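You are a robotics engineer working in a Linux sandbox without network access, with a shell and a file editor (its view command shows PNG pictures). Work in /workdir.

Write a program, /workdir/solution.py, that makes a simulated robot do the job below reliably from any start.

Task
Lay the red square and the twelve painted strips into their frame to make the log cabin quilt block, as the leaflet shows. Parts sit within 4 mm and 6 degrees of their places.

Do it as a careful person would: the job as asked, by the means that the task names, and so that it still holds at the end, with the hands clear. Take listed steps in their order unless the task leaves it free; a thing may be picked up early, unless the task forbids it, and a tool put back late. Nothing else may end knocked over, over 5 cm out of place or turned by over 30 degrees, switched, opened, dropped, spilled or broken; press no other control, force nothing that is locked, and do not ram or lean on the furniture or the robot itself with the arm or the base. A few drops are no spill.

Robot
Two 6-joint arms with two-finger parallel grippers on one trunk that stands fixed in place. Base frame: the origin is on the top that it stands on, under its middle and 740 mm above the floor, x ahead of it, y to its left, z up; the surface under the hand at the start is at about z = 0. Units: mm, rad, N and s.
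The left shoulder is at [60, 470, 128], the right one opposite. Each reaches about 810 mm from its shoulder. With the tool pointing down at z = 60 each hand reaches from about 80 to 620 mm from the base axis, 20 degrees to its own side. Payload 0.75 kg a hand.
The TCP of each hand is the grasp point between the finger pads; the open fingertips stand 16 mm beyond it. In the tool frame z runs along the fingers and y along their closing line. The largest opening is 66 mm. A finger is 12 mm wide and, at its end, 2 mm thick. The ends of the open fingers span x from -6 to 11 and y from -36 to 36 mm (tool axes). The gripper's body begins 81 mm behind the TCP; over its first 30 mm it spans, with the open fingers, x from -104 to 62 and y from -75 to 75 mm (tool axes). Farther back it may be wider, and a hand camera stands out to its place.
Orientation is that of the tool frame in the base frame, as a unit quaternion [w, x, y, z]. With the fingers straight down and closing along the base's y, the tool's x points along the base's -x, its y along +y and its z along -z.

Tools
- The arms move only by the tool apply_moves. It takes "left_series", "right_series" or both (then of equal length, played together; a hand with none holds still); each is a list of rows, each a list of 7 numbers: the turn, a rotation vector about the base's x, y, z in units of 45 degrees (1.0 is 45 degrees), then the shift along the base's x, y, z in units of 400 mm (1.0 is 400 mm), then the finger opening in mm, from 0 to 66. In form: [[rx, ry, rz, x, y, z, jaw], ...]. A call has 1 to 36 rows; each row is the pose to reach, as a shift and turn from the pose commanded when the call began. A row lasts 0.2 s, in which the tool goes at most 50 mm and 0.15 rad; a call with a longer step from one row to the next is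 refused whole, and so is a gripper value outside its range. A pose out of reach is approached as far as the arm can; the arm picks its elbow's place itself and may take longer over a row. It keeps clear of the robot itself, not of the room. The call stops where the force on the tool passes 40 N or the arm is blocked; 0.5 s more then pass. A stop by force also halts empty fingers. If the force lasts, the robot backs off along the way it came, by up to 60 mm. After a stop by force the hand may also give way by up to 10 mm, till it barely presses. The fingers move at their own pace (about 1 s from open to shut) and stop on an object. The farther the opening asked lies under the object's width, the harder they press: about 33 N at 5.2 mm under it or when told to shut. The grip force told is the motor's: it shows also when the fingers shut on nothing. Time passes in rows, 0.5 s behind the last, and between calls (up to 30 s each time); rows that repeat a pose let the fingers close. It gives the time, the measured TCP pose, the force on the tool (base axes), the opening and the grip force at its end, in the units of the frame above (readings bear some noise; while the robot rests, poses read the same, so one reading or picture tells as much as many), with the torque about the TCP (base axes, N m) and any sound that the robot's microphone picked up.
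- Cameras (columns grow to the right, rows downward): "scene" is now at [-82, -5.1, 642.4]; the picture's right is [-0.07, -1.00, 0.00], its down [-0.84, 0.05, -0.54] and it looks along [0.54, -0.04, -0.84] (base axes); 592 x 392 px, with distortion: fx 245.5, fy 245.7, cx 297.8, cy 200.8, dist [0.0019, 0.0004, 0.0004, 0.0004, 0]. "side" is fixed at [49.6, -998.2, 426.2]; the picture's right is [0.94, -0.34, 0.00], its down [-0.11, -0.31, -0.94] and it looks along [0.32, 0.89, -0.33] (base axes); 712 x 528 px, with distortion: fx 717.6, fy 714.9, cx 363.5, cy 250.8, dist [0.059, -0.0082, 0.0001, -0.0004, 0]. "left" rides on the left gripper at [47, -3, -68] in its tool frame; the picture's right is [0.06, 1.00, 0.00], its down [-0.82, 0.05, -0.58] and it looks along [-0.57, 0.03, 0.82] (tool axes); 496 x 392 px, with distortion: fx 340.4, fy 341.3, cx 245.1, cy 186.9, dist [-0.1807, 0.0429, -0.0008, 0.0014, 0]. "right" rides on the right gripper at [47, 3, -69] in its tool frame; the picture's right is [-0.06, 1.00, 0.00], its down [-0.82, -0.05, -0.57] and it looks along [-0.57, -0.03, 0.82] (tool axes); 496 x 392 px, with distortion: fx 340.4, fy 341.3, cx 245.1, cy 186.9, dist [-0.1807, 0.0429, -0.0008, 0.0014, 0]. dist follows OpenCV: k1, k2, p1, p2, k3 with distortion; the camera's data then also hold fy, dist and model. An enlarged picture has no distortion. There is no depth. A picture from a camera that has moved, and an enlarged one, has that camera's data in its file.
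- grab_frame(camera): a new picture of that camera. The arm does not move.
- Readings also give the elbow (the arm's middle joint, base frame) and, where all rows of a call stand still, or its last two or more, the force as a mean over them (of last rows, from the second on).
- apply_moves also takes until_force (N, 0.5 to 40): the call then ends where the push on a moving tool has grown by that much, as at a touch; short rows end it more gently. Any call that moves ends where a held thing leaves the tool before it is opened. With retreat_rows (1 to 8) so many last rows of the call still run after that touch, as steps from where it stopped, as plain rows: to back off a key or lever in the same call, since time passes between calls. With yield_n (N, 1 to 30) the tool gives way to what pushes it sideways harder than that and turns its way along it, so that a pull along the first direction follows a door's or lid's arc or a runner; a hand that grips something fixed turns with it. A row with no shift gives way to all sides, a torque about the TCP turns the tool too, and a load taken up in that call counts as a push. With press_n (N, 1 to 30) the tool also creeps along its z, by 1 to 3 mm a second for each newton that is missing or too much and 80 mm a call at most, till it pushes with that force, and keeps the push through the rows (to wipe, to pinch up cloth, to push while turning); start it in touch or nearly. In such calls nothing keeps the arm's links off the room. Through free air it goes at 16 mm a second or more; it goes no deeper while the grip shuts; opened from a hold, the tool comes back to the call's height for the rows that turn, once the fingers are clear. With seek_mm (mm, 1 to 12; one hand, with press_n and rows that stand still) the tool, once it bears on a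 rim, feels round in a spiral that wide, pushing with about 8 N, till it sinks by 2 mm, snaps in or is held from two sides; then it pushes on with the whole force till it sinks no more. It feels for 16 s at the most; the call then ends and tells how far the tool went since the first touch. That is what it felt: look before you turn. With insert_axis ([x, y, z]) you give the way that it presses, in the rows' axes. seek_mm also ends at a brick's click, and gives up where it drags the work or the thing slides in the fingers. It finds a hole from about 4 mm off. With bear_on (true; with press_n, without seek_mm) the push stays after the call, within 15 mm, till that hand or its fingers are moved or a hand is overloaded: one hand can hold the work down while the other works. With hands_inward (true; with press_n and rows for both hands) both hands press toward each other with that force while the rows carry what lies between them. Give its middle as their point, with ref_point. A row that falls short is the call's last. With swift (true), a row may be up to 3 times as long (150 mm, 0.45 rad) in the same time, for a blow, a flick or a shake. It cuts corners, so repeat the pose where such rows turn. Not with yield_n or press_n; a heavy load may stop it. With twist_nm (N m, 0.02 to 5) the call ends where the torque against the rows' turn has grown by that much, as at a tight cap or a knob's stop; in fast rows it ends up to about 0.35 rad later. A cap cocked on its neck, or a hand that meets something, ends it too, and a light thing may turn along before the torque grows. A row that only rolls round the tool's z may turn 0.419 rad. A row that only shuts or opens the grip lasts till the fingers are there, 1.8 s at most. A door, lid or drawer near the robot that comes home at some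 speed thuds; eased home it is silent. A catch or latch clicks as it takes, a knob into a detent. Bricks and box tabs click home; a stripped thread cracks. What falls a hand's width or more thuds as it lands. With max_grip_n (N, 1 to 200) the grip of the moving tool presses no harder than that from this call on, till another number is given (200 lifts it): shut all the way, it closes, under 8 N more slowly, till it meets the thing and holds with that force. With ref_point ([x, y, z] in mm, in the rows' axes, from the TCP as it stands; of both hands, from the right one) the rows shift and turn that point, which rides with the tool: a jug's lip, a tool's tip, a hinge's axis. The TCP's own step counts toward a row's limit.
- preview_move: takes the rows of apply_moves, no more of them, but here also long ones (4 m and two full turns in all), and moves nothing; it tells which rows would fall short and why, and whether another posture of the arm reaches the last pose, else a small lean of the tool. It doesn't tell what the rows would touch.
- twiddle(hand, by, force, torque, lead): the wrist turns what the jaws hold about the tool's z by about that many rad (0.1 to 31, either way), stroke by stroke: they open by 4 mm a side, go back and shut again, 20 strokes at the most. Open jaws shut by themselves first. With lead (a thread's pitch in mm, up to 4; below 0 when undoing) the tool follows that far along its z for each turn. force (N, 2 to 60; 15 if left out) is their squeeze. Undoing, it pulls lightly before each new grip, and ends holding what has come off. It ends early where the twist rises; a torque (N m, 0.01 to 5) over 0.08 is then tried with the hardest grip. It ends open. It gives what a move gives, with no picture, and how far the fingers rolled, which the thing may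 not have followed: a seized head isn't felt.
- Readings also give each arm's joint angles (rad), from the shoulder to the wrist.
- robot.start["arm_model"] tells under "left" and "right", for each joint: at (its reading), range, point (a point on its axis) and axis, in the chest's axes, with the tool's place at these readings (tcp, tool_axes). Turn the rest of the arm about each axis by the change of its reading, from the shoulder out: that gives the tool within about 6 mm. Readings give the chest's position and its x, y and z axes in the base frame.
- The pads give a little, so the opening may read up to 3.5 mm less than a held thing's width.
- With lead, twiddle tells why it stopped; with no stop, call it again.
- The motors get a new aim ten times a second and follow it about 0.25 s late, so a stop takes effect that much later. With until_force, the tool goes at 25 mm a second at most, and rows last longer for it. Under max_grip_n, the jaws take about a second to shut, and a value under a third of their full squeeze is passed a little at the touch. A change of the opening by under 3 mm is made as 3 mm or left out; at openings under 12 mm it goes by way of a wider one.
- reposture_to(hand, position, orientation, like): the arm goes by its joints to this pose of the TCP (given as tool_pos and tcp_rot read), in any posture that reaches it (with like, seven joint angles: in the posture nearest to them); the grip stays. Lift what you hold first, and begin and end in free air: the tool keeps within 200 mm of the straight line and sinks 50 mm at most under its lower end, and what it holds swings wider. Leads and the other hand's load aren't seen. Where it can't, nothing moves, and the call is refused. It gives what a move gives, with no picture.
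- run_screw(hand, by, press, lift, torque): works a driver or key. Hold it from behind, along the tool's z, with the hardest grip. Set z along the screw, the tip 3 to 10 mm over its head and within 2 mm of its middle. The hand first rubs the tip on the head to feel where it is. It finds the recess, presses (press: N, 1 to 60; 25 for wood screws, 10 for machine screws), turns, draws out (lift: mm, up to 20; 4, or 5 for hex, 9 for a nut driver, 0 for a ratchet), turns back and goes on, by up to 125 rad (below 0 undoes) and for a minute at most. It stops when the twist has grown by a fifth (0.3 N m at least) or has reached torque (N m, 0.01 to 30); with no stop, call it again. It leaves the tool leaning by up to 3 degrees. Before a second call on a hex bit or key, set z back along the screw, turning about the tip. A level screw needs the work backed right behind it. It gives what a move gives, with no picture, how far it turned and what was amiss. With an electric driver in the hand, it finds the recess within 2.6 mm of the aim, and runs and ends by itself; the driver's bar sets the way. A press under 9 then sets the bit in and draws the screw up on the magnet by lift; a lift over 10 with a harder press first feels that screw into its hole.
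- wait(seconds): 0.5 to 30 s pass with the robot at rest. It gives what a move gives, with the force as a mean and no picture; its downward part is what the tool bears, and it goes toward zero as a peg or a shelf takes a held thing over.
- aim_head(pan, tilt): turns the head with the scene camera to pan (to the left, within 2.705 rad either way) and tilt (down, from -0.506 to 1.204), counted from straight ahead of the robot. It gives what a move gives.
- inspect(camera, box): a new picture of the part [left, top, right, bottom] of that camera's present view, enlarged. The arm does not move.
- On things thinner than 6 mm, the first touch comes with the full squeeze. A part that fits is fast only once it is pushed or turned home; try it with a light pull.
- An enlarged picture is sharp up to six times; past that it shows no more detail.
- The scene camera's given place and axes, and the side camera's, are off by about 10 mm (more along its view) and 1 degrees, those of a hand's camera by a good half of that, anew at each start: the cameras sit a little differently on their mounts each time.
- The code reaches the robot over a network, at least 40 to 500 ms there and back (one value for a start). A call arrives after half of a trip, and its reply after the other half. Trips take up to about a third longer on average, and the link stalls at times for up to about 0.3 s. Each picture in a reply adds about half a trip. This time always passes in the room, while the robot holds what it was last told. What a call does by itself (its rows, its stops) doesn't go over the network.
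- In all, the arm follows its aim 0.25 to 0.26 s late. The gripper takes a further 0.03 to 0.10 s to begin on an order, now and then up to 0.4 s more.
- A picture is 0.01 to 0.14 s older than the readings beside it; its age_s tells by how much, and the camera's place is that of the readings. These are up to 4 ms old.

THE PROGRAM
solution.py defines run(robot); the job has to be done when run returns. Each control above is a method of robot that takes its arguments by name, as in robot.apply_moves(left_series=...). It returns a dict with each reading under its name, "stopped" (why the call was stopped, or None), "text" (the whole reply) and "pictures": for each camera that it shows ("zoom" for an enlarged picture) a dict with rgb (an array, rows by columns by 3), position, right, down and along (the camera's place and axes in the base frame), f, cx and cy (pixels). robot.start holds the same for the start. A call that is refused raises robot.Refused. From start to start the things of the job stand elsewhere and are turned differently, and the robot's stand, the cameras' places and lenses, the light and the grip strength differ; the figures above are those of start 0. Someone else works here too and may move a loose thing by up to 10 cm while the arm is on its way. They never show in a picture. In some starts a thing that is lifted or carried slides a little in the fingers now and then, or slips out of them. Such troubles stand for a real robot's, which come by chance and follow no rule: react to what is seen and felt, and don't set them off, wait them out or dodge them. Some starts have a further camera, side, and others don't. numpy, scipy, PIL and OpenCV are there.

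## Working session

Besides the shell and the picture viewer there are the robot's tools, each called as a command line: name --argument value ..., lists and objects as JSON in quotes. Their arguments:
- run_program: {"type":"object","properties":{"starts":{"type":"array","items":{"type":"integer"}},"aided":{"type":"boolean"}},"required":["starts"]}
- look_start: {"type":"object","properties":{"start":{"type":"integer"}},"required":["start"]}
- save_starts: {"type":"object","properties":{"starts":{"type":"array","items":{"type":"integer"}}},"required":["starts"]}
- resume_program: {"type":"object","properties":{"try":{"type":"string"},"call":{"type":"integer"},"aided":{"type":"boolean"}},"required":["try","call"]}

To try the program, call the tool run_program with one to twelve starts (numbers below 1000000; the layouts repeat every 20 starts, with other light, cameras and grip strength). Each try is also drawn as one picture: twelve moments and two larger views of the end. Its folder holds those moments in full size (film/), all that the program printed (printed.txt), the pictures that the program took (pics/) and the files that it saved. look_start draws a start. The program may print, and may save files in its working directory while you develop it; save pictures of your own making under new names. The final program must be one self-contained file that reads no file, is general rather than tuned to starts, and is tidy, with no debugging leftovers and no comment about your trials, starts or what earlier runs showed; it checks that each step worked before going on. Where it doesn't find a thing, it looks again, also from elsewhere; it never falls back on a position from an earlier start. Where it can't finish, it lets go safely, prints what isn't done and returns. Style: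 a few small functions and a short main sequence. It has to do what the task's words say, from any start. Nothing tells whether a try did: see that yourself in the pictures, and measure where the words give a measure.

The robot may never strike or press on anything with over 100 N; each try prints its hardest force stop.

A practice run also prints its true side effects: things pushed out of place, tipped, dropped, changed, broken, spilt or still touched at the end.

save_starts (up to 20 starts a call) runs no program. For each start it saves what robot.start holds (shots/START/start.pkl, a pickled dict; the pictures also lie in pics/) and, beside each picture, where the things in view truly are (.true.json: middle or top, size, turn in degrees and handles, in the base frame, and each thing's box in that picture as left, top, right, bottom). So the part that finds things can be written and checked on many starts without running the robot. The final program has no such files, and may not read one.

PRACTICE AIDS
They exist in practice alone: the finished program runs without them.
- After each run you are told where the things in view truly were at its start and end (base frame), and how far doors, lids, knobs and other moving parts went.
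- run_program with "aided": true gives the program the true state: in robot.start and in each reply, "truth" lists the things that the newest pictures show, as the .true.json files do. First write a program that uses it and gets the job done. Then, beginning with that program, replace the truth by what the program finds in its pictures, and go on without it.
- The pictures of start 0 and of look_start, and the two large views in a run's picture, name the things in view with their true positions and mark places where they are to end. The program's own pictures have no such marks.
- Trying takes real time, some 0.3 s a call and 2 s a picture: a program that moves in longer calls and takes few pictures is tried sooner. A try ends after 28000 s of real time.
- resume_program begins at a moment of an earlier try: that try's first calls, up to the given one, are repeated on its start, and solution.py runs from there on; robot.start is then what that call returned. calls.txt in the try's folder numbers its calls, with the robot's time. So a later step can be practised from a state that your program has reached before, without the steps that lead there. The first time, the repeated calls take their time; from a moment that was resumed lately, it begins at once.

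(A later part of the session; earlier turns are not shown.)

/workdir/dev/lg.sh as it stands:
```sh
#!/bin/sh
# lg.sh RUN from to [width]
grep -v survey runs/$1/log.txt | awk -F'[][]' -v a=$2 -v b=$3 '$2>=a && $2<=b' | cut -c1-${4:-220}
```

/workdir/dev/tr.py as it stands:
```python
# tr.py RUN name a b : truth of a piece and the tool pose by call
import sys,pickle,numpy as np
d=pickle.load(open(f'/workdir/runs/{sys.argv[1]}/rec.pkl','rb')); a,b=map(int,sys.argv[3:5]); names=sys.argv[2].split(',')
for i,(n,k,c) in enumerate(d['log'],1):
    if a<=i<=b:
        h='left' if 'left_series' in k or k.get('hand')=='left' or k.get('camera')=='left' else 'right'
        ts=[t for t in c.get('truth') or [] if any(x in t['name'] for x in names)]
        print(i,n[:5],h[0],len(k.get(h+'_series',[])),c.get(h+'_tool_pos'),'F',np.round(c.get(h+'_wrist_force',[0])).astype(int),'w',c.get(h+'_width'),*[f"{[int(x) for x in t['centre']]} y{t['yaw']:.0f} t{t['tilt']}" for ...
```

run_program --starts '[401,402,403,405,406,407,410,411,415,417,421,426]' --aided true

```text
start 401: the program ran to its end; ended at 881 s after 425 calls; force stops 0; side effects: none; picture: runs/016_start401/film.png
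truly, at the start (base frame, mm): quilt block frame middle [314.0, 34.0, 23.0], turned 4.0 degrees; center square middle [204.0, 218.0, 21.0], turned 32.0 degrees; short cream strip middle [192.0, -183.0, 21.0], turned -22.0 degrees; long cream strip middle [230.0, 366.0, 21.0], turned -128.0 degrees; short teal strip middle [246.0, -303.0, 21.0], turned -178.0 degrees; long teal strip middle [483.0, -422.0, 21.0], turned -131.0 degrees; short yellow strip middle [435.0, 180.0, 21.0], turned 178.0 degrees; long yellow strip middle [380.0, -165.0, 21.0], turned 165.0 degrees; short blue strip middle [435.0, 235.0, 21.0], turned -178.0 degrees; long blue strip middle [341.0, -451.0, 11.0], turned -2.0 degrees; short pink strip middle [440.0, 290.0, 21.0], turned -179.0 degrees; long pink strip middle [450.0, -215.0, 21.0], turned 179.0 degrees; short purple strip middle [489.0, 375.0, 21.0], turned 176.0 degrees; long purple strip middle [492.0, -328.0, 21.0], turned -175.0 degrees; barn quilt project board middle [375.0, 10.0, 7.0], turned -90.0 degrees; red cloth weight middle [663.0, 338.0, 50.0], turned 90.0 degrees
truly, at the end (base frame, mm): quilt block frame middle [314.0, 34.0, 23.0], turned 4.0 degrees; center square middle [314.0, 34.0, 32.0], turned 5.0 degrees; short cream strip middle [317.0, 1.0, 32.0], turned 5.0 degrees; long cream strip middle [348.0, 25.0, 32.0], turned 95.0 degrees; short teal strip middle [323.0, 67.0, 32.0], turned 5.0 degrees; long teal strip middle [282.0, 31.0, 32.0], turned -85.0 degrees; short yellow strip middle [319.0, -21.0, 32.0], turned -175.0 degrees; long yellow strip middle [370.0, 27.0, 32.0], turned -85.0 degrees; short blue strip middle [321.0, 89.0, 32.0], turned -175.0 degrees; long blue strip middle [260.0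, 29.0, 32.0], turned 95.0 degrees; short pink strip middle [321.0, -43.0, 32.0], turned -176.0 degrees; long pink strip middle [392.0, 29.0, 32.0], turned 94.0 degrees; short purple strip middle [320.0, 112.0, 32.0], turned -176.0 degrees; long purple strip middle [237.0, 29.0, 32.0], turned -86.0 degrees; loom shuttle middle [630.0, -693.0, 109.0], turned -90.0 degrees; red cloth weight middle [663.0, 338.0, 50.0], turned 90.0 degrees
[91] !! NUDGE 3.2 [43.6 -20.1] [1. -0.]
[150] !! NUDGE 4.9 [-43.6 25.5] [-1. 0.]
[163] !! NUDGE 2.7 [43.6 34.3] [1. -0.]
[218] !! NUDGE 3.1 [65.5 -49.3] [1. -0.]
[255] !! NUDGE 3.9 [-14.9 65.6] [0. 1.]
[306] !! NUDGE 2.7 [-65.6 41.9] [-1. 0.]
[344] !! NUDGE 2.5 [-54.8 65.6] [-0. 1.]
[425] !! The block is laid.

start 402: the program ran to its end; ended at 743 s after 378 calls; force stops 0; side effects: none; picture: runs/016_start402/film.png
truly, at the start (base frame, mm): quilt block frame middle [390.0, -90.0, 23.0], turned 90.0 degrees; center square middle [220.0, 40.0, 21.0], turned 160.0 degrees; short cream strip middle [213.0, -166.0, 21.0], turned -38.0 degrees; long cream strip middle [196.0, 157.0, 21.0], turned -84.0 degrees; short teal strip middle [314.0, -367.0, 21.0], turned 107.0 degrees; long teal strip middle [458.0, -500.0, 21.0], turned 53.0 degrees; short yellow strip middle [364.0, 63.0, 21.0], turned -2.0 degrees; long yellow strip middle [388.0, -258.0, 21.0], turned -1.0 degrees; short blue strip middle [481.0, 233.0, 21.0], turned -1.0 degrees; long blue strip middle [533.0, -178.0, 21.0], turned -78.0 degrees; short pink strip middle [454.0, 146.0, 21.0], turned -22.0 degrees; long pink strip middle [450.0, -315.0, 21.0], turned 179.0 degrees; short purple strip middle [377.0, 289.0, 21.0], turned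 -178.0 degrees; long purple strip middle [471.0, -372.0, 21.0], turned -1.0 degrees; barn quilt project board middle [375.0, -90.0, 7.0], turned -90.0 degrees; red cloth weight middle [663.0, 238.0, 50.0], turned 90.0 degrees
truly, at the end (base frame, mm): quilt block frame middle [390.0, -90.0, 23.0], turned 90.0 degrees; center square middle [390.0, -90.0, 32.0], turned -180.0 degrees; short cream strip middle [390.0, -123.0, 32.0], turned -180.0 degrees; long cream strip middle [423.0, -101.0, 32.0], turned -90.0 degrees; short teal strip middle [401.0, -57.0, 32.0], turned 0.0 degrees; long teal strip middle [357.0, -90.0, 32.0], turned 90.0 degrees; short yellow strip middle [391.0, -145.0, 32.0], turned -180.0 degrees; long yellow strip middle [445.0, -101.0, 32.0], turned 90.0 degrees; short blue strip middle [401.0, -36.0, 32.0], turned -180.0 degrees; long blue strip middle [336.0, -90.0, 32.0], turned -90.0 degrees; short pink strip middle [391.0, -167.0, 32.0], turned 180.0 degrees; long pink strip middle [467.0, -101.0, 32.0], turned -90.0 degrees; short purple strip middle [402.0, -13.0, 32.0], turned 180.0 degrees; long purple strip middle [313.0, -90.0, 32.0], turned 90.0 degrees; barn quilt project board middle [375.0, -90.0, 7.0], turned -90.0 degrees
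truly, parts that move: dress form turns from 0 (shut) to 360 (open) degrees: -0 at the start, -0 to -0 on the way, -0 at the end
[189] !! NUDGE 4.3 [65.5 2.7] [1. -0.]
[229] !! NUDGE 2.6 [-43.6 55.5] [-1. 0.]
[300] !! NUDGE 2.8 [-65.5 -76.8] [-1. 0.]
[378] !! The block is laid.

start 403: the program ran to its end; ended at 824 s after 439 calls; force stops 0; side effects: none; picture: runs/016_start403/film.png
truly, at the start (base frame, mm): quilt block frame middle [390.0, -90.0, 23.0], turned 90.0 degrees; center square middle [267.0, 152.0, 21.0], turned -122.0 degrees; short cream strip middle [208.0, -296.0, 21.0], turned -35.0 degrees; long cream strip middle [210.0, 33.0, 21.0], turned -68.0 degrees; short teal strip middle [217.0, -68.0, 21.0], turned -70.0 degrees; long teal strip middle [365.0, -497.0, 21.0], turned 22.0 degrees; short yellow strip middle [503.0, 81.0, 21.0], turned 7.0 degrees; long yellow strip middle [486.0, -260.0, 21.0], turned 180.0 degrees; short blue strip middle [435.0, 135.0, 21.0], turned -178.0 degrees; long blue strip middle [421.0, -318.0, 21.0], turned 164.0 degrees; short pink strip middle [356.0, 245.0, 21.0], turned -176.0 degrees; long pink strip middle [531.0, -389.0, 21.0], turned -91.0 degrees; short purple strip middle [395.0, 300.0, 21.0], turned -180.0 degrees; long purple strip middle [405.0, -425.0, 21.0], turned 179.0 degrees; barn quilt project board middle [375.0, -90.0, 7.0], turned -90.0 degrees; log cabin leaflet middle [707.0, -102.0, 133.0], turned -93.0 degrees
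truly, at the end (base frame, mm): quilt block frame middle [390.0, -91.0, 23.0], turned 90.0 degrees; center square middle [390.0, -91.0, 32.0], turned 90.0 degrees; short cream strip middle [390.0, -124.0, 32.0], turned 0.0 degrees; long cream strip middle [423.0, -102.0, 32.0], turned -90.0 degrees; short teal strip middle [401.0, -58.0, 32.0], turned 180.0 degrees; long teal strip middle [358.0, -91.0, 32.0], turned 90.0 degrees; short yellow strip middle [391.0, -146.0, 32.0], turned 180.0 degrees; long yellow strip middle [445.0, -102.0, 32.0], turned -90.0 degrees; short blue strip middle [402.0, -36.0, 32.0], turned 0.0 degrees; long blue strip middle [336.0, -91.0, 32.0], turned -90.0 degrees; short pink strip middle [391.0, -168.0, 32.0], turned 0.0 degrees; long pink strip middle [468.0, -102.0, 32.0], turned -90.0 degrees; short purple strip middle [402.0, -15.0, 32.0], turned 180.0 degrees; long purple strip middle [314.0, -91.0, 32.0], turned -90.0 degrees; barn quilt project board middle [375.0, -90.0, 7.0], turned -90.0 degrees
truly, parts that move: dress form turns from 0 (shut) to 360 (open) degrees: -0 at the start, -0 to -0 on the way, -0 at the end
[115] !! NUDGE 2.8 [-0.2 -43.5] [-0. -1.]
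[148] !! NUDGE 2.7 [-43.6 4.8] [-1. 0.]
[241] !! NUDGE 3.5 [34.8 65.5] [0. 1.]
[257] !! NUDGE 2.6 [56.5 -65.6] [-0. -1.]
[269] !! NUDGE 3.0 [65.5 -13.1] [1. -0.]
[340] !! NUDGE 5.3 [-56.7 65.6] [-0. 1.]
[401] !! NUDGE 3.6 [-65.5 75.5] [-1. 0.]
[439] !! The block is laid.

start 405: the program ran to its end; ended at 762 s after 401 calls; force stops 0; side effects: none; picture: runs/016_start405/film.png
truly, at the start (base frame, mm): quilt block frame middle [390.0, -90.0, 23.0], turned 90.0 degrees; center square middle [241.0, 88.0, 21.0], turned 131.0 degrees; short cream strip middle [237.0, -123.0, 21.0], turned 129.0 degrees; long cream strip middle [205.0, 166.0, 21.0], turned 43.0 degrees; short teal strip middle [186.0, -285.0, 21.0], turned 160.0 degrees; long teal strip middle [430.0, -539.0, 18.0], turned 147.0 degrees; short yellow strip middle [378.0, 59.0, 21.0], turned -174.0 degrees; long yellow strip middle [435.0, -260.0, 21.0], turned 180.0 degrees; short blue strip middle [463.0, 267.0, 21.0], turned 125.0 degrees; long blue strip middle [440.0, -370.0, 21.0], turned -178.0 degrees; short pink strip middle [549.0, -90.0, 21.0], turned 82.0 degrees; long pink strip middle [450.0, -315.0, 21.0], turned 179.0 degrees; short purple strip middle [316.0, 288.0, 21.0], turned 180.0 degrees; long purple strip middle [405.0, -425.0, 21.0], turned 179.0 degrees; barn quilt project board middle [375.0, -90.0, 7.0], turned -90.0 degrees; red cloth weight middle [663.0, 238.0, 50.0], turned 90.0 degrees
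truly, at the end (base frame, mm): quilt block frame middle [390.0, -90.0, 23.0], turned 90.0 degrees; center square middle [391.0, -91.0, 32.0], turned -180.0 degrees; short cream strip middle [391.0, -123.0, 32.0], turned 0.0 degrees; long cream strip middle [424.0, -101.0, 32.0], turned 90.0 degrees; short teal strip middle [402.0, -58.0, 32.0], turned -180.0 degrees; long teal strip middle [358.0, -90.0, 32.0], turned -90.0 degrees; short yellow strip middle [391.0, -145.0, 32.0], turned -180.0 degrees; long yellow strip middle [446.0, -101.0, 32.0], turned -90.0 degrees; short blue strip middle [402.0, -36.0, 32.0], turned 180.0 degrees; long blue strip middle [336.0, -90.0, 32.0], turned -90.0 degrees; short pink strip middle [391.0, -167.0, 32.0], turned 180.0 degrees; long pink strip middle [468.0, -101.0, 32.0], turned -90.0 degrees; short purple strip middle [402.0, -13.0, 32.0], turned 180.0 degrees; long purple strip middle [313.0, -90.0, 32.0], turned -90.0 degrees; barn quilt project board middle [375.0, -90.0, 7.0], turned -90.0 degrees; dress form middle [650.0, 620.0, 424.0], turned to -0.0 degrees (shut 0.0, open 360.0)
truly, parts that move: dress form turns from 0 (shut) to 360 (open) degrees: -0 at the start, -0 to -0 on the way, -0 at the end
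[121] !! NUDGE 5.1 [9.1 43.6] [0. 1.]
[156] !! NUDGE 2.6 [-43.6 -31.3] [-1. 0.]
[189] !! NUDGE 2.9 [-18.6 -65.6] [-0. -1.]
[229] !! NUDGE 3.0 [65.6 -45.9] [1. -0.]
[308] !! NUDGE 3.0 [-56.2 65.5] [0. 1.]
[363] !! NUDGE 3.4 [-65.6 76.8] [-1. 0.]
[401] !! The block is laid.

start 406: the program ran to its end; ended at 768 s after 419 calls; force stops 0; side effects: none; picture: runs/016_start406/film.png
truly, at the start (base frame, mm): quilt block frame middle [390.0, -90.0, 23.0], turned 90.0 degrees; center square middle [252.0, 243.0, 21.0], turned -114.0 degrees; short cream strip middle [214.0, -288.0, 21.0], turned -122.0 degrees; long cream strip middle [197.0, 61.0, 21.0], turned -63.0 degrees; short teal strip middle [244.0, -392.0, 21.0], turned 53.0 degrees; long teal strip middle [380.0, -514.0, 21.0], turned 84.0 degrees; short yellow strip middle [507.0, 41.0, 21.0], turned -1.0 degrees; long yellow strip middle [435.0, -260.0, 21.0], turned 180.0 degrees; short blue strip middle [435.0, 135.0, 21.0], turned -178.0 degrees; long blue strip middle [433.0, -380.0, 21.0], turned -1.0 degrees; short pink strip middle [391.0, 232.0, 21.0], turned -170.0 degrees; long pink strip middle [442.0, -533.0, 20.0], turned 79.0 degrees; short purple strip middle [341.0, 354.0, 20.0], turned -90.0 degrees; long purple strip middle [323.0, -392.0, 21.0], turned 78.0 degrees; barn quilt project board middle [375.0, -90.0, 7.0], turned -90.0 degrees; red cloth weight middle [663.0, 238.0, 50.0], turned 90.0 degrees
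truly, at the end (base frame, mm): quilt block frame middle [390.0, -90.0, 23.0], turned 90.0 degrees; center square middle [390.0, -90.0, 32.0], turned 180.0 degrees; short cream strip middle [390.0, -123.0, 32.0], turned 180.0 degrees; long cream strip middle [423.0, -101.0, 32.0], turned -90.0 degrees; short teal strip middle [401.0, -57.0, 32.0], turned 0.0 degrees; long teal strip middle [358.0, -90.0, 32.0], turned -90.0 degrees; short yellow strip middle [391.0, -145.0, 32.0], turned 180.0 degrees; long yellow strip middle [445.0, -102.0, 32.0], turned -90.0 degrees; short blue strip middle [402.0, -36.0, 32.0], turned 0.0 degrees; long blue strip middle [336.0, -91.0, 32.0], turned 90.0 degrees; short pink strip middle [391.0, -167.0, 32.0], turned 0.0 degrees; long pink strip middle [468.0, -102.0, 32.0], turned 90.0 degrees; short purple strip middle [402.0, -13.0, 32.0], turned 180.0 degrees; long purple strip middle [314.0, -90.0, 32.0], turned 90.0 degrees; barn quilt project board middle [375.0, -90.0, 7.0], turned -90.0 degrees
truly, parts that move: dress form turns from 0 (shut) to 360 (open) degrees: -0 at the start, -0 to -0 on the way, -0 at the end
[105] !! NUDGE 2.5 [43.6 11.1] [1. -0.]
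[160] !! NUDGE 3.2 [-33.7 -43.6] [-0. -1.]
[211] !! NUDGE 5.3 [1.1 -65.5] [-0. -1.]
[325] !! NUDGE 2.7 [-55.7 65.5] [-0. 1.]
[337] !! NUDGE 2.6 [-65.6 20.2] [-1. 0.]
[419] !! The block is laid.

start 407: the program ran to its end; ended at 776 s after 411 calls; force stops 0; side effects: none; picture: runs/016_start407/film.png
truly, at the start (base frame, mm): quilt block frame middle [426.0, -121.0, 23.0], turned -94.0 degrees; center square middle [206.0, 96.0, 21.0], turned 58.0 degrees; short cream strip middle [271.0, -133.0, 21.0], turned 91.0 degrees; long cream strip middle [219.0, 189.0, 21.0], turned -75.0 degrees; short teal strip middle [311.0, -445.0, 21.0], turned 75.0 degrees; long teal strip middle [471.0, -492.0, 21.0], turned 9.0 degrees; short yellow strip middle [416.0, 37.0, 21.0], turned 1.0 degrees; long yellow strip middle [435.0, -260.0, 21.0], turned 180.0 degrees; short blue strip middle [435.0, 135.0, 21.0], turned -178.0 degrees; long blue strip middle [440.0, -370.0, 21.0], turned -178.0 degrees; short pink strip middle [401.0, 215.0, 21.0], turned 13.0 degrees; long pink strip middle [450.0, -315.0, 21.0], turned 179.0 degrees; short purple strip middle [395.0, 300.0, 21.0], turned -180.0 degrees; long purple strip middle [462.0, -439.0, 21.0], turned -8.0 degrees; barn quilt project board middle [375.0, -90.0, 7.0], turned -90.0 degrees; red cloth weight middle [663.0, 238.0, 50.0], turned 90.0 degrees
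truly, at the end (base frame, mm): quilt block frame middle [426.0, -121.0, 23.0], turned -94.0 degrees; center square middle [426.0, -121.0, 32.0], turned 86.0 degrees; short cream strip middle [424.0, -154.0, 32.0], turned -4.0 degrees; long cream strip middle [458.0, -135.0, 32.0], turned -94.0 degrees; short teal strip middle [439.0, -89.0, 32.0], turned -4.0 degrees; long teal strip middle [393.0, -119.0, 32.0], turned 86.0 degrees; short yellow strip middle [423.0, -176.0, 32.0], turned 176.0 degrees; long yellow strip middle [480.0, -136.0, 32.0], turned -94.0 degrees; short blue strip middle [441.0, -68.0, 32.0], turned -4.0 degrees; long blue strip middle [372.0, -118.0, 32.0], turned -94.0 degrees; short pink strip middle [421.0, -198.0, 32.0], turned 176.0 degrees; long pink strip middle [503.0, -138.0, 32.0], turned -94.0 degrees; short purple strip middle [443.0, -45.0, 32.0], turned -4.0 degrees; long purple strip middle [350.0, -116.0, 32.0], turned 86.0 degrees; barn quilt project board middle [375.0, -90.0, 7.0], turned -90.0 degrees
truly, parts that move: dress form turns from 0 (shut) to 360 (open) degrees: -0 at the start, -0 to -0 on the way, -0 at the end
[157] !! NUDGE 5.7 [-43.5 16.6] [-1. 0.]
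[255] !! NUDGE 4.7 [26. 65.6] [-0. 1.]
[326] !! NUDGE 3.5 [-65.6 -77.5] [-1. 0.]
[411] !! The block is laid.

start 410: the program ran to its end; ended at 918 s after 396 calls; force stops 0; side effects: none; picture: runs/016_start410/film.png
truly, at the start (base frame, mm): quilt block frame middle [390.0, -90.0, 23.0], turned 90.0 degrees; center square middle [190.0, 203.0, 21.0], turned -129.0 degrees; short cream strip middle [266.0, -234.0, 21.0], turned 52.0 degrees; long cream strip middle [290.0, 262.0, 21.0], turned -6.0 degrees; short teal strip middle [257.0, -412.0, 21.0], turned 80.0 degrees; long teal strip middle [473.0, -521.0, 21.0], turned -61.0 degrees; short yellow strip middle [319.0, 117.0, 21.0], turned -157.0 degrees; long yellow strip middle [330.0, -299.0, 21.0], turned 82.0 degrees; short blue strip middle [541.0, -21.0, 21.0], turned -76.0 degrees; long blue strip middle [440.0, -370.0, 21.0], turned -178.0 degrees; short pink strip middle [440.0, 190.0, 21.0], turned -179.0 degrees; long pink strip middle [450.0, -315.0, 21.0], turned 179.0 degrees; short purple strip middle [485.0, 132.0, 21.0], turned 6.0 degrees; long purple strip middle [405.0, -425.0, 21.0], turned 179.0 degrees; barn quilt project board middle [375.0, -90.0, 7.0], turned -90.0 degrees; red cloth weight middle [663.0, 238.0, 50.0], turned 90.0 degrees
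truly, at the end (base frame, mm): quilt block frame middle [390.0, -90.0, 23.0], turned 90.0 degrees; center square middle [390.0, -90.0, 32.0], turned 0.0 degrees; short cream strip middle [390.0, -123.0, 32.0], turned 0.0 degrees; long cream strip middle [423.0, -101.0, 32.0], turned -90.0 degrees; short teal strip middle [401.0, -57.0, 32.0], turned 180.0 degrees; long teal strip middle [357.0, -90.0, 32.0], turned 90.0 degrees; short yellow strip middle [391.0, -145.0, 32.0], turned 0.0 degrees; long yellow strip middle [445.0, -102.0, 32.0], turned 90.0 degrees; short blue strip middle [401.0, -36.0, 32.0], turned 0.0 degrees; long blue strip middle [336.0, -90.0, 32.0], turned -90.0 degrees; short pink strip middle [391.0, -167.0, 32.0], turned 0.0 degrees; long pink strip middle [468.0, -101.0, 32.0], turned -90.0 degrees; short purple strip middle [402.0, -13.0, 32.0], turned 0.0 degrees; long purple strip middle [314.0, -90.0, 32.0], turned -90.0 degrees; barn quilt project board middle [375.0, -90.0, 7.0], turned -90.0 degrees
truly, parts that move: dress form turns from 0 (shut) to 360 (open) degrees: -0 at the start, -0 to -0 on the way, -0 at the end
[69] !! NUDGE 2.7 [-21.6 -34.2] [-1. 0.]
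[206] !! NUDGE 3.2 [65.6 -6.2] [1. -0.]
[242] !! NUDGE 4.9 [-7. -65.6] [-0. -1.]
[396] !! The block is laid.

start 411: the program ran to its end; ended at 891 s after 476 calls; force stops 0; side effects: none; picture: runs/016_start411/film.png
truly, at the start (base frame, mm): quilt block frame middle [424.0, -116.0, 23.0], turned 174.0 degrees; center square middle [222.0, 70.0, 21.0], turned -15.0 degrees; short cream strip middle [190.0, -76.0, 21.0], turned 86.0 degrees; long cream strip middle [225.0, 255.0, 21.0], turned -139.0 degrees; short teal strip middle [216.0, -214.0, 21.0], turned 40.0 degrees; long teal strip middle [527.0, -441.0, 21.0], turned 103.0 degrees; short yellow strip middle [397.0, 57.0, 21.0], turned -135.0 degrees; long yellow strip middle [376.0, -275.0, 21.0], turned 10.0 degrees; short blue strip middle [449.0, 193.0, 21.0], turned 132.0 degrees; long blue strip middle [345.0, -374.0, 21.0], turned -168.0 degrees; short pink strip middle [535.0, 183.0, 21.0], turned -105.0 degrees; long pink strip middle [420.0, -542.0, 16.0], turned -11.0 degrees; short purple strip middle [327.0, 333.0, 21.0], turned -117.0 degrees; long purple strip middle [405.0, -425.0, 21.0], turned 179.0 degrees; barn quilt project board middle [375.0, -90.0, 7.0], turned -90.0 degrees; log cabin leaflet middle [692.0, -97.0, 133.0], turned -87.0 degrees
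truly, at the end (base frame, mm): quilt block frame middle [422.0, -132.0, 23.0], turned -180.0 degrees; center square middle [422.0, -133.0, 32.0], turned 0.0 degrees; short cream strip middle [422.0, -166.0, 32.0], turned 0.0 degrees; long cream strip middle [455.0, -144.0, 32.0], turned -90.0 degrees; short teal strip middle [433.0, -100.0, 32.0], turned 0.0 degrees; long teal strip middle [389.0, -133.0, 32.0], turned -90.0 degrees; short yellow strip middle [423.0, -188.0, 32.0], turned -180.0 degrees; long yellow strip middle [477.0, -143.0, 32.0], turned 90.0 degrees; short blue strip middle [433.0, -78.0, 32.0], turned 1.0 degrees; long blue strip middle [368.0, -133.0, 32.0], turned -90.0 degrees; short pink strip middle [423.0, -210.0, 32.0], turned -180.0 degrees; long pink strip middle [499.0, -143.0, 32.0], turned 90.0 degrees; short purple strip middle [433.0, -55.0, 32.0], turned -180.0 degrees; long purple strip middle [345.0, -133.0, 32.0], turned -89.0 degrees; barn quilt project board middle [375.0, -90.0, 7.0], turned -90.0 degrees
truly, parts that move: dress form turns from 0 (shut) to 360 (open) degrees: -0 at the start, -0 to -0 on the way, -0 at the end
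[73] !! NUDGE 3.6 [1.9 -43.5] [-0. -1.]
[85] !! NUDGE 2.8 [2.9 21.6] [-0. 1.]
[183] !! NUDGE 3.5 [-34.3 -43.6] [-0. -1.]
[205] !! the right arm stopped: it fell short
[206] !! the right arm stopped: it fell short
[265] !! NUDGE 2.4 [-43.6 -9.7] [-1. 0.]
[369] !! NUDGE 2.5 [-65.6 -77. ] [-1. 0.]
[404] !! NUDGE 2.9 [-65.5 25.3] [-1. 0.]
[476] !! The block is laid.

start 415: the program ran to its end; ended at 1848 s after 829 calls; force stops 0; side effects: none; picture: runs/016_start415/film.png
truly, at the start (base frame, mm): quilt block frame middle [411.0, -83.0, 23.0], turned 82.0 degrees; center square middle [181.0, 56.0, 19.0], turned 81.0 degrees; short cream strip middle [225.0, -259.0, 21.0], turned 64.0 degrees; long cream strip middle [235.0, 195.0, 21.0], turned 28.0 degrees; short teal strip middle [234.0, -333.0, 21.0], turned -180.0 degrees; long teal strip middle [438.0, -536.0, 19.0], turned -123.0 degrees; short yellow strip middle [509.0, 75.0, 21.0], turned -156.0 degrees; long yellow strip middle [508.0, -230.0, 21.0], turned -179.0 degrees; short blue strip middle [435.0, 135.0, 21.0], turned -178.0 degrees; long blue strip middle [489.0, -379.0, 21.0], turned 178.0 degrees; short pink strip middle [506.0, 241.0, 21.0], turned 28.0 degrees; long pink strip middle [419.0, -319.0, 21.0], turned -11.0 degrees; short purple strip middle [328.0, 274.0, 21.0], turned -88.0 degrees; long purple strip middle [405.0, -425.0, 21.0], turned 179.0 degrees; barn quilt project board middle [375.0, -90.0, 7.0], turned -90.0 degrees; red cloth weight middle [663.0, 238.0, 50.0], turned 90.0 degrees
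truly, at the end (base frame, mm): quilt block frame middle [442.0, -82.0, 23.0], turned 84.0 degrees; center square middle [443.0, -81.0, 32.0], turned 85.0 degrees; short cream strip middle [440.0, -114.0, 32.0], turned -5.0 degrees; long cream strip middle [475.0, -95.0, 32.0], turned -96.0 degrees; short teal strip middle [457.0, -49.0, 32.0], turned 175.0 degrees; long teal strip middle [411.0, -78.0, 32.0], turned -96.0 degrees; short yellow strip middle [438.0, -136.0, 32.0], turned -5.0 degrees; long yellow strip middle [497.0, -97.0, 32.0], turned -96.0 degrees; short blue strip middle [459.0, -27.0, 32.0], turned -6.0 degrees; long blue strip middle [389.0, -76.0, 32.0], turned -96.0 degrees; short pink strip middle [435.0, -157.0, 32.0], turned 175.0 degrees; long pink strip middle [518.0, -100.0, 32.0], turned 84.0 degrees; short purple strip middle [461.0, -6.0, 32.0], turned 174.0 degrees; long purple strip middle [364.0, -75.0, 35.0], turned -96.0 degrees; barn quilt project board middle [375.0, -90.0, 7.0], turned -90.0 degrees; dress form middle [650.0, 620.0, 424.0], turned to -0.0 degrees (shut 0.0, open 360.0)
truly, parts that move: dress form turns from 0 (shut) to 360 (open) degrees: -0 at the start, -0 to -0 on the way, -0 at the end
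[80] !! NUDGE 4.9 [-3.5 -43.5] [-0. -1.]
[212] !! NUDGE 12.1 [-3.1 -65.6] [-0. -1.]
[276] !! NUDGE 3.3 [25.4 65.5] [-0. 1.]
[311] !! NUDGE 3.3 [-65.6 -8.5] [-1. 0.]
[359] !! NUDGE 2.8 [-65.6 -77.3] [-1. 0.]
[448] !! the fingers missed the long purple strip
[456] !! NUDGE 11.1 [-65.6 24.4] [-1. 0.]
[475] !! NUDGE 10.0 [-65.5 -77.6] [-1. 0.]
[489] !! NUDGE 6.8 [-43.5 53.4] [-1. 0.]
[532] !! NUDGE 2.6 [87.6 -22.5] [1. -0.]
[546] !! the frame has moved
[550] !! the frame has moved
[577] !! the fingers missed the long teal strip
[594] !! the fingers missed the long teal strip
[612] !! the fingers missed the long teal strip
[642] !! the fingers missed the long teal strip
[665] !! the fingers missed the long teal strip
[694] !! NUDGE 2.5 [87.5 -11.7] [1. -0.]
[743] !! the fingers missed the long teal strip
[760] !! the fingers missed the long blue strip
[776] !! the fingers missed the long blue strip
[793] !! the fingers missed the long teal strip
[807] !! the fingers missed the short pink strip
[821] !! the fingers missed the short pink strip
[829] !! Not in place: short pink strip, long purple strip

start 417: the program ran to its end; ended at 678 s after 340 calls; force stops 0; side effects: none; picture: runs/016_start417/film.png
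truly, at the start (base frame, mm): quilt block frame middle [390.0, 10.0, 23.0], turned 90.0 degrees; center square middle [220.0, 322.0, 21.0], turned -130.0 degrees; short cream strip middle [245.0, -117.0, 21.0], turned 129.0 degrees; long cream strip middle [217.0, 216.0, 21.0], turned 93.0 degrees; short teal strip middle [186.0, -54.0, 21.0], turned -109.0 degrees; long teal strip middle [321.0, -328.0, 21.0], turned -146.0 degrees; short yellow strip middle [528.0, 34.0, 21.0], turned -76.0 degrees; long yellow strip middle [381.0, -154.0, 21.0], turned -169.0 degrees; short blue strip middle [435.0, 235.0, 21.0], turned -178.0 degrees; long blue strip middle [469.0, -303.0, 21.0], turned -175.0 degrees; short pink strip middle [440.0, 290.0, 21.0], turned -179.0 degrees; long pink strip middle [410.0, -223.0, 21.0], turned -178.0 degrees; short purple strip middle [395.0, 400.0, 21.0], turned -180.0 degrees; long purple strip middle [452.0, -440.0, 17.0], turned -10.0 degrees; barn quilt project board middle [375.0, 10.0, 7.0], turned -90.0 degrees; log cabin leaflet middle [726.0, 4.0, 133.0], turned -88.0 degrees
truly, at the end (base frame, mm): quilt block frame middle [390.0, 10.0, 23.0], turned 90.0 degrees; center square middle [390.0, 10.0, 32.0], turned -180.0 degrees; short cream strip middle [390.0, -23.0, 32.0], turned 0.0 degrees; long cream strip middle [423.0, -1.0, 32.0], turned 90.0 degrees; short teal strip middle [401.0, 43.0, 32.0], turned 0.0 degrees; long teal strip middle [357.0, 10.0, 32.0], turned -90.0 degrees; short yellow strip middle [390.0, -45.0, 32.0], turned 0.0 degrees; long yellow strip middle [445.0, -1.0, 32.0], turned 90.0 degrees; short blue strip middle [401.0, 64.0, 32.0], turned -180.0 degrees; long blue strip middle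 [336.0, 9.0, 32.0], turned -90.0 degrees; short pink strip middle [391.0, -67.0, 32.0], turned 0.0 degrees; long pink strip middle [467.0, -1.0, 32.0], turned 90.0 degrees; short purple strip middle [402.0, 87.0, 32.0], turned 180.0 degrees; long purple strip middle [314.0, 10.0, 32.0], turned 90.0 degrees; loom shuttle middle [630.0, -693.0, 109.0], turned -90.0 degrees; red cloth weight middle [663.0, 338.0, 50.0], turned 90.0 degrees
[119] !! NUDGE 2.7 [43.6 34.6] [1. -0.]
[262] !! NUDGE 2.5 [38.8 65.5] [-0. 1.]
[340] !! The block is laid.

start 421: the program ran to its end; ended at 792 s after 451 calls; force stops 0; side effects: none; picture: runs/016_start421/film.png
truly, at the start (base frame, mm): quilt block frame middle [314.0, 34.0, 23.0], turned 4.0 degrees; center square middle [204.0, 218.0, 21.0], turned 32.0 degrees; short cream strip middle [192.0, -183.0, 21.0], turned -22.0 degrees; long cream strip middle [230.0, 366.0, 21.0], turned -128.0 degrees; short teal strip middle [246.0, -303.0, 21.0], turned -179.0 degrees; long teal strip middle [483.0, -422.0, 21.0], turned -131.0 degrees; short yellow strip middle [435.0, 180.0, 21.0], turned 178.0 degrees; long yellow strip middle [380.0, -165.0, 21.0], turned 165.0 degrees; short blue strip middle [435.0, 235.0, 21.0], turned -178.0 degrees; long blue strip middle [341.0, -451.0, 11.0], turned -2.0 degrees; short pink strip middle [440.0, 290.0, 21.0], turned -179.0 degrees; long pink strip middle [450.0, -215.0, 21.0], turned 179.0 degrees; short purple strip middle [489.0, 375.0, 21.0], turned 175.0 degrees; long purple strip middle [492.0, -328.0, 21.0], turned -175.0 degrees; barn quilt project board middle [375.0, 10.0, 7.0], turned -90.0 degrees; log cabin leaflet middle [705.0, 11.0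, 133.0], turned -92.0 degrees
truly, at the end (base frame, mm): quilt block frame middle [314.0, 34.0, 23.0], turned 4.0 degrees; center square middle [314.0, 34.0, 32.0], turned 4.0 degrees; short cream strip middle [317.0, 1.0, 32.0], turned 4.0 degrees; long cream strip middle [348.0, 25.0, 32.0], turned 94.0 degrees; short teal strip middle [323.0, 67.0, 32.0], turned 5.0 degrees; long teal strip middle [282.0, 31.0, 32.0], turned -86.0 degrees; short yellow strip middle [319.0, -21.0, 32.0], turned -176.0 degrees; long yellow strip middle [370.0, 27.0, 32.0], turned -85.0 degrees; short blue strip middle [321.0, 89.0, 32.0], turned -176.0 degrees; long blue strip middle [260.0, 29.0, 32.0], turned 94.0 degrees; short pink strip middle [321.0, -43.0, 32.0], turned 4.0 degrees; long pink strip middle [392.0, 28.0, 32.0], turned 94.0 degrees; short purple strip middle [320.0, 112.0, 32.0], turned -176.0 degrees; long purple strip middle [238.0, 28.0, 32.0], turned -85.0 degrees; loom shuttle middle [630.0, -693.0, 109.0], turned -90.0 degrees; red cloth weight middle [663.0, 338.0, 50.0], turned 90.0 degrees
[69] !! NUDGE 3.4 [-0.7 21.6] [0. 1.]
[110] !! the right arm does not reach that far
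[241] !! NUDGE 2.6 [0.8 -65.5] [-0. -1.]
[276] !! NUDGE 2.4 [65.6 -25.1] [1. -0.]
[451] !! The block is laid.

start 426: the program ran to its end; ended at 856 s after 463 calls; force stops 0; side effects: none; picture: runs/016_start426/film.png
truly, at the start (base frame, mm): quilt block frame middle [390.0, -90.0, 23.0], turned 90.0 degrees; center square middle [252.0, 243.0, 21.0], turned -114.0 degrees; short cream strip middle [214.0, -288.0, 21.0], turned -122.0 degrees; long cream strip middle [197.0, 61.0, 21.0], turned -63.0 degrees; short teal strip middle [244.0, -392.0, 21.0], turned 53.0 degrees; long teal strip middle [380.0, -514.0, 21.0], turned 84.0 degrees; short yellow strip middle [507.0, 41.0, 21.0], turned -1.0 degrees; long yellow strip middle [435.0, -260.0, 21.0], turned 180.0 degrees; short blue strip middle [435.0, 135.0, 21.0], turned -178.0 degrees; long blue strip middle [433.0, -380.0, 21.0], turned -1.0 degrees; short pink strip middle [391.0, 232.0, 21.0], turned -170.0 degrees; long pink strip middle [442.0, -533.0, 20.0], turned 79.0 degrees; short purple strip middle [341.0, 354.0, 20.0], turned -90.0 degrees; long purple strip middle [323.0, -392.0, 21.0], turned 78.0 degrees; barn quilt project board middle [375.0, -90.0, 7.0], turned -90.0 degrees; log cabin leaflet middle [696.0, -118.0, 133.0], turned -90.0 degrees
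truly, at the end (base frame, mm): quilt block frame middle [390.0, -91.0, 23.0], turned 90.0 degrees; center square middle [390.0, -91.0, 32.0], turned -90.0 degrees; short cream strip middle [390.0, -123.0, 32.0], turned -180.0 degrees; long cream strip middle [423.0, -102.0, 32.0], turned -90.0 degrees; short teal strip middle [401.0, -58.0, 32.0], turned 0.0 degrees; long teal strip middle [357.0, -91.0, 32.0], turned -90.0 degrees; short yellow strip middle [391.0, -145.0, 32.0], turned -180.0 degrees; long yellow strip middle [445.0, -102.0, 32.0], turned -90.0 degrees; short blue strip middle [401.0, -36.0, 32.0], turned 0.0 degrees; long blue strip middle [336.0, -90.0, 32.0], turned 90.0 degrees; short pink strip middle [391.0, -168.0, 32.0], turned 0.0 degrees; long pink strip middle [468.0, -102.0, 32.0], turned -90.0 degrees; short purple strip middle [402.0, -14.0, 32.0], turned 180.0 degrees; long purple strip middle [313.0, -91.0, 32.0], turned 89.0 degrees; barn quilt project board middle [375.0, -90.0, 7.0], turned -90.0 degrees
truly, parts that move: dress form turns from 0 (shut) to 360 (open) degrees: -0 at the start, -0 to -0 on the way, -0 at the end
[94] !! NUDGE 3.4 [21.6 -33.4] [1. -0.]
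[130] !! NUDGE 2.5 [-21.6 1.6] [-1. 0.]
[142] !! NUDGE 2.5 [43.6 -25.3] [1. -0.]
[176] !! NUDGE 2.6 [1.1 43.5] [0. 1.]
[351] !! NUDGE 3.3 [-65.6 -77. ] [-1. 0.]
[463] !! The block is laid.
```

```bash
cd /workdir; sh dev/lg.sh 016_start415 410 492 900 | grep -v "sight" | sed 's/red(.*sblu([^)]*)[^ ]*/../' | cut -c1-260; python dev/tr.py 016_start415 "frame,long purple" 425 440 | cut -c1-150
```

```text
[410] hold [1.2 0. -1. ] rot [-0. -9.4 0. ] w 20.5
[411] move left [441.1 7.9 41.8] n 1 err [0. 0.5 -1.4 -0. -0.1 0. ] F2
[412] hold [1.3 0. -1. ] rot [-0. -9.4 0. ] w 20.5
[414] move left [440.1 0. 41.8] n 2 err [0.4 1.2 -0.4 0.3 0. 0.1] F-2
[415] jaw 25.0 24.8
[420] BLOCK frame [419. -73.1 24. ] -7.5 tilt 0 m0.91 .. lblu(-1.7,0.6,-0d m97)=-1,0 spin(0.9,0.7,0d m99)=0,1 lpin(0.5,-0.1,-0d m99)=0,0 spur(0.2,-0.4,1d m99)=0,-1
[425] move right [416.1 -416.5 15.3] n 1 err [0.1 0.9 0.7 0. -0.3 0.1] F3
[426] jaw 0 20.8
[427] PICKED right lpur [416.2 -416.5 13.8] -0.5 tilt 5 m0.93 grip [0. 0. 1.5] lean 0 roll 0 hold [0.4 -0. 1.7]
[429] hold [0.7 0. -4. ] rot [0. 4.1 0. ] w 20.8
[431] hold [0.7 0. -5.2] rot [0. 5. 0.] w 20.8
[432] move right [336.5 -61.6 41.5] n 1 err [0.2 -0.8 0.1 -0.2 0. 0.2] F-1
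[433] hold [0.7 0. -5.3] rot [0. 5.1 0. ] w 20.8
[435] move right [344.4 -62.6 41.5] n 2 err [0.3 -0.3 -0.2 0.1 0.2 -0.3] F-0
[436] jaw 25.3 25.7
[441] BLOCK frame [418.8 -73.1 24. ] -7.4 tilt 0 m0.92 .. lblu(-0.2,-1.2,0d m98)=-1,0 spin(-1.3,0.8,0d m100)=0,1 lpin(0.6,0.1,-0d m99)=0,0 spur(0.5,-0.4,0d m98)=0,-1
[447] move right [345.5 -63.9 40.9] n 2 err [5.9 -1.4 7.9 1.1 -0.7 -0.8] F14
[448] jaw 0 0.0
[448] !! the fingers missed the long purple strip
[449] jaw 5.0 4.3
[456] BLOCK frame [418. -73.1 24. ] -7.4 tilt 0 m0.88 .. lblu(-0.5,1.8,3d,z6,r-3,p-5 m96)=-0,-2 spin(-8.2,0.8,0d m90)=-1,1 lpin(0.5,0.7,-0d m100)=0,1 spur(0.8,-0.3,0d m90)=0,-1
[456] !! NUDGE 11.1 [-65.6 24.4] [-1. 0.]
[463] move right [372.5 -42.6 40.2] n 3 err [-0.3 -0.5 -1.1 -0.2 0.2 -0.3] F-2
[470] move right [388.4 -44.7 40.2] n 7 err [-2.6 1.5 2.5 -0.1 0.1 0.2] F-4
[475] BLOCK frame [429.3 -74.4 24. ] -9.1 tilt 0 m0.87 .. spin(9.8,0.6,0d m75)=-2,1 lpin(0.6,0.6,-0d m99)=1,0
[475] !! NUDGE 10.0 [-65.5 -77.6] [-1. 0.]
[480] move right [369.7 -143.5 40.2] n 1 err [0.2 -0.5 -0. -0.2 -0. 0.1] F3
[484] move right [384.5 -145.8 40.2] n 4 err [0.4 0.8 0.4 -0.2 -0.2 0.5] F-3
[489] BLOCK frame [439.8 -72. 24. ] -4.9 tilt 0 m0.75 .. lpin(0.7,0.4,-0d m90)=1,0
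[489] !! NUDGE 6.8 [-43.5 53.4] [-1. 0.]
425 apply r 5 [407.8, -426.3, 31.6] F [1 0 3] w 35.6 [411, -83, 23] y82 t0 [405, -425, 21] y179 t0 
426 apply r 2 [408.1, -426.0, 31.1] F [ 2 -1  6] w 20.8 [411, -83, 23] y82 t0 [405, -424, 21] y179 t0 
427 apply r 8 [406.9, -427.5, 90.1] F [-1 -1 -5] w 20.8 [411, -83, 23] y82 t0 [404, -427, 80] y179 t0 
428 apply r 21 [331.1, -84.8, 95.7] F [-5 -8 -1] w 20.8 [411, -83, 23] y82 t0 [327, -74, 80] y-98 t5 
429 grab_ r 0 None F [0] w None [411, -83, 23] y82 t0 [327, -74, 80] y-98 t5 
430 apply r 6 [334.2, -83.6, 68.2] F [ 6  8 -1] w 20.8 [411, -83, 23] y82 t0 [330, -73, 53] y-98 t1 
431 grab_ r 0 None F [0] w None [411, -83, 23] y82 t0 [330, -73, 53] y-98 t1 
432 apply r 4 [333.4, -84.0, 62.2] F [ 6  9 -1] w 20.8 [411, -83, 23] y82 t0 [329, -73, 47] y-98 t1 
433 grab_ r 0 None F [0] w None [411, -83, 23] y82 t0 [329, -73, 47] y-98 t1 
434 apply r 4 [339.7, -85.1, 61.3] F [-6 -7  0] w 20.8 [411, -83, 23] y82 t0 [336, -75, 46] y-98 t1 
435 apply r 4 [341.4, -84.4, 62.0] F [-6 -7  0] w 20.8 [411, -83, 23] y82 t0 [337, -74, 47] y-98 t1 
436 apply r 2 [342.6, -84.6, 62.4] F [-5 -7  0] w 25.7 [411, -83, 23] y82 t0 [337, -74, 45] y-99 t11 
437 apply r 6 [342.8, -86.6, 82.3] F [ 0  1 -4] w 25.7 [411, -83, 23] y82 t0 [334, -72, 36] y-97 t49 
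438 apply r 5 [343.2, -86.2, 96.4] F [-1 -2 -3] w 25.7 [411, -83, 23] y82 t0 [334, -72, 36] y-97 t49 
439 apply r 20 [273.0, -475.8, 236.8] F [ 0  1 -4] w 25.7 [411, -83, 23] y82 t0 [334, -72, 36] y-97 t49 
440 repos r 0 [280.9, -470.2, 217.2] F [ 5 -1  3] w 25.7 [411, -83, 23] y82 t0 [334, -72, 36] y-97 t49 
```

```bash
cd /workdir; sh dev/lg.sh 016_start411 193 215 200 | grep -v sight;  python dev/tr.py 016_start411 "frame,short yellow" 198 212 | cut -c1-150; grep BLOCK runs/016_start411/log.txt | cut -c1-45
```

```text
[195] BLOCK frame [434.2 -117.7 24. ] -6.1 tilt 0 m1.00 red(0.6,-1.2,0d m95)=0,-1 scre(-0.2,0.6,0d m100)=-0,0 lcre(0.6,0.2,0d m100)=1,0 stea(0.5,1.0,-1d m100)=2,0 ltea(0.5,1.0,-1d m97)=1,0
[203] move right [396.4 46.3 22.2] n 4 err [-0.2 1.1 0.9 0.3 -0.3 0.3] F0
[204] jaw 0 20.5
[205] !! the right arm stopped: it fell short
[206] !! the right arm stopped: it fell short
[213] move right [135. -13.5 14.9] n 4 err [-0.2 0.8 4.5 0.7 -0.3 0.4] F3
[214] jaw 30.0 30.8
198 apply r 7 [391.2, 37.8, 49.9] F [ -9 -14  -1] w 35.7 [424, -116, 23] y174 t0 [397, 57, 21] y-135 t0 
199 grab_ r 0 None F [0] w None [424, -116, 23] y174 t0 [397, 57, 21] y-135 t0 
200 apply r 5 [391.5, 40.0, 35.1] F [-2 -3  2] w 35.7 [424, -116, 23] y174 t0 [397, 57, 21] y-135 t0 
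201 apply r 4 [391.6, 39.7, 33.9] F [ -9 -12  -2] w 35.7 [424, -116, 23] y174 t0 [397, 57, 21] y-135 t0 
202 apply r 4 [393.8, 43.5, 41.1] F [10 17  0] w 35.7 [424, -116, 23] y174 t0 [397, 57, 21] y-135 t0 
203 apply r 4 [391.8, 41.6, 37.7] F [11 16  0] w 35.7 [424, -116, 23] y174 t0 [397, 57, 21] y-135 t0 
204 apply r 2 [391.5, 40.8, 41.4] F [-4 -7  0] w 20.5 [424, -116, 23] y174 t0 [397, 57, 22] y-136 t0 
205 apply r 8 [372.9, 13.8, 35.6] F [ 1  1 12] w 20.9 [424, -119, 23] y175 t0 [378, 30, 21] y-135 t1 
206 apply r 8 [358.2, -6.0, 53.1] F [ 2  3 -4] w 20.5 [422, -132, 23] y-180 t0 [363, 9, 38] y-135 t3 
207 apply r 7 [353.5, -12.4, 106.6] F [ 0  2 -3] w 20.5 [422, -132, 23] y-180 t0 [358, 3, 92] y-135 t2 
208 apply r 14 [133.9, -19.2, 98.8] F [1 8 0] w 20.5 [422, -132, 23] y-180 t0 [126, 6, 92] y-90 t17 
209 apply r 8 [132.1, -17.3, 47.4] F [0 1 2] w 20.5 [422, -132, 23] y-180 t0 [124, 8, 41] y-90 t17 
210 apply r 6 [132.0, -17.6, 37.0] F [ 0 -2  1] w 20.5 [422, -132, 23] y-180 t0 [124, 8, 30] y-90 t17 
211 apply r 4 [133.7, -18.3, 34.9] F [1 1 3] w 20.5 [422, -132, 23] y-180 t0 [126, 7, 28] y-90 t17 
212 apply r 4 [133.4, -19.0, 33.8] F [0 0 2] w 20.5 [422, -132, 23] y-180 t0 [126, 6, 26] y-90 t17 
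[10] BLOCK frame [434.2 -117.7 24. ] -6.1 til
[50] BLOCK frame [434.2 -117.7 24. ] -6.1 til
[73] BLOCK frame [434.2 -117.7 24. ] -6.1 til
[85] BLOCK frame [434.2 -117.7 24. ] -6.1 til
[97] BLOCK frame [434.2 -117.7 24. ] -6.1 til
[139] BLOCK frame [434.2 -117.7 24. ] -6.1 ti
[161] BLOCK frame [434.2 -117.7 24. ] -6.1 ti
[183] BLOCK frame [434.2 -117.7 24. ] -6.1 ti
[195] BLOCK frame [434.2 -117.7 24. ] -6.1 ti
[222] BLOCK frame [432.5 -134.1 24. ] 0.9 til
[242] BLOCK frame [432.5 -134.1 24. ] 0.9 til
[265] BLOCK frame [432.5 -134.1 24. ] 0.9 til
[276] BLOCK frame [432.5 -134.1 24. ] 0.9 til
[312] BLOCK frame [432.5 -134.1 24. ] 0.9 til
[334] BLOCK frame [432.5 -134.1 24. ] 0.9 til
[369] BLOCK frame [432.6 -134.1 24. ] 0.9 til
[381] BLOCK frame [432.5 -134.1 24. ] 0.9 til
[404] BLOCK frame [432.5 -134.1 24. ] 0.9 til
[417] BLOCK frame [432.5 -134.1 24. ] 0.9 til
[454] BLOCK frame [432.5 -134.1 24. ] 0.9 til
[476] BLOCK frame [432.4 -134.1 24. ] 0.9 til
```

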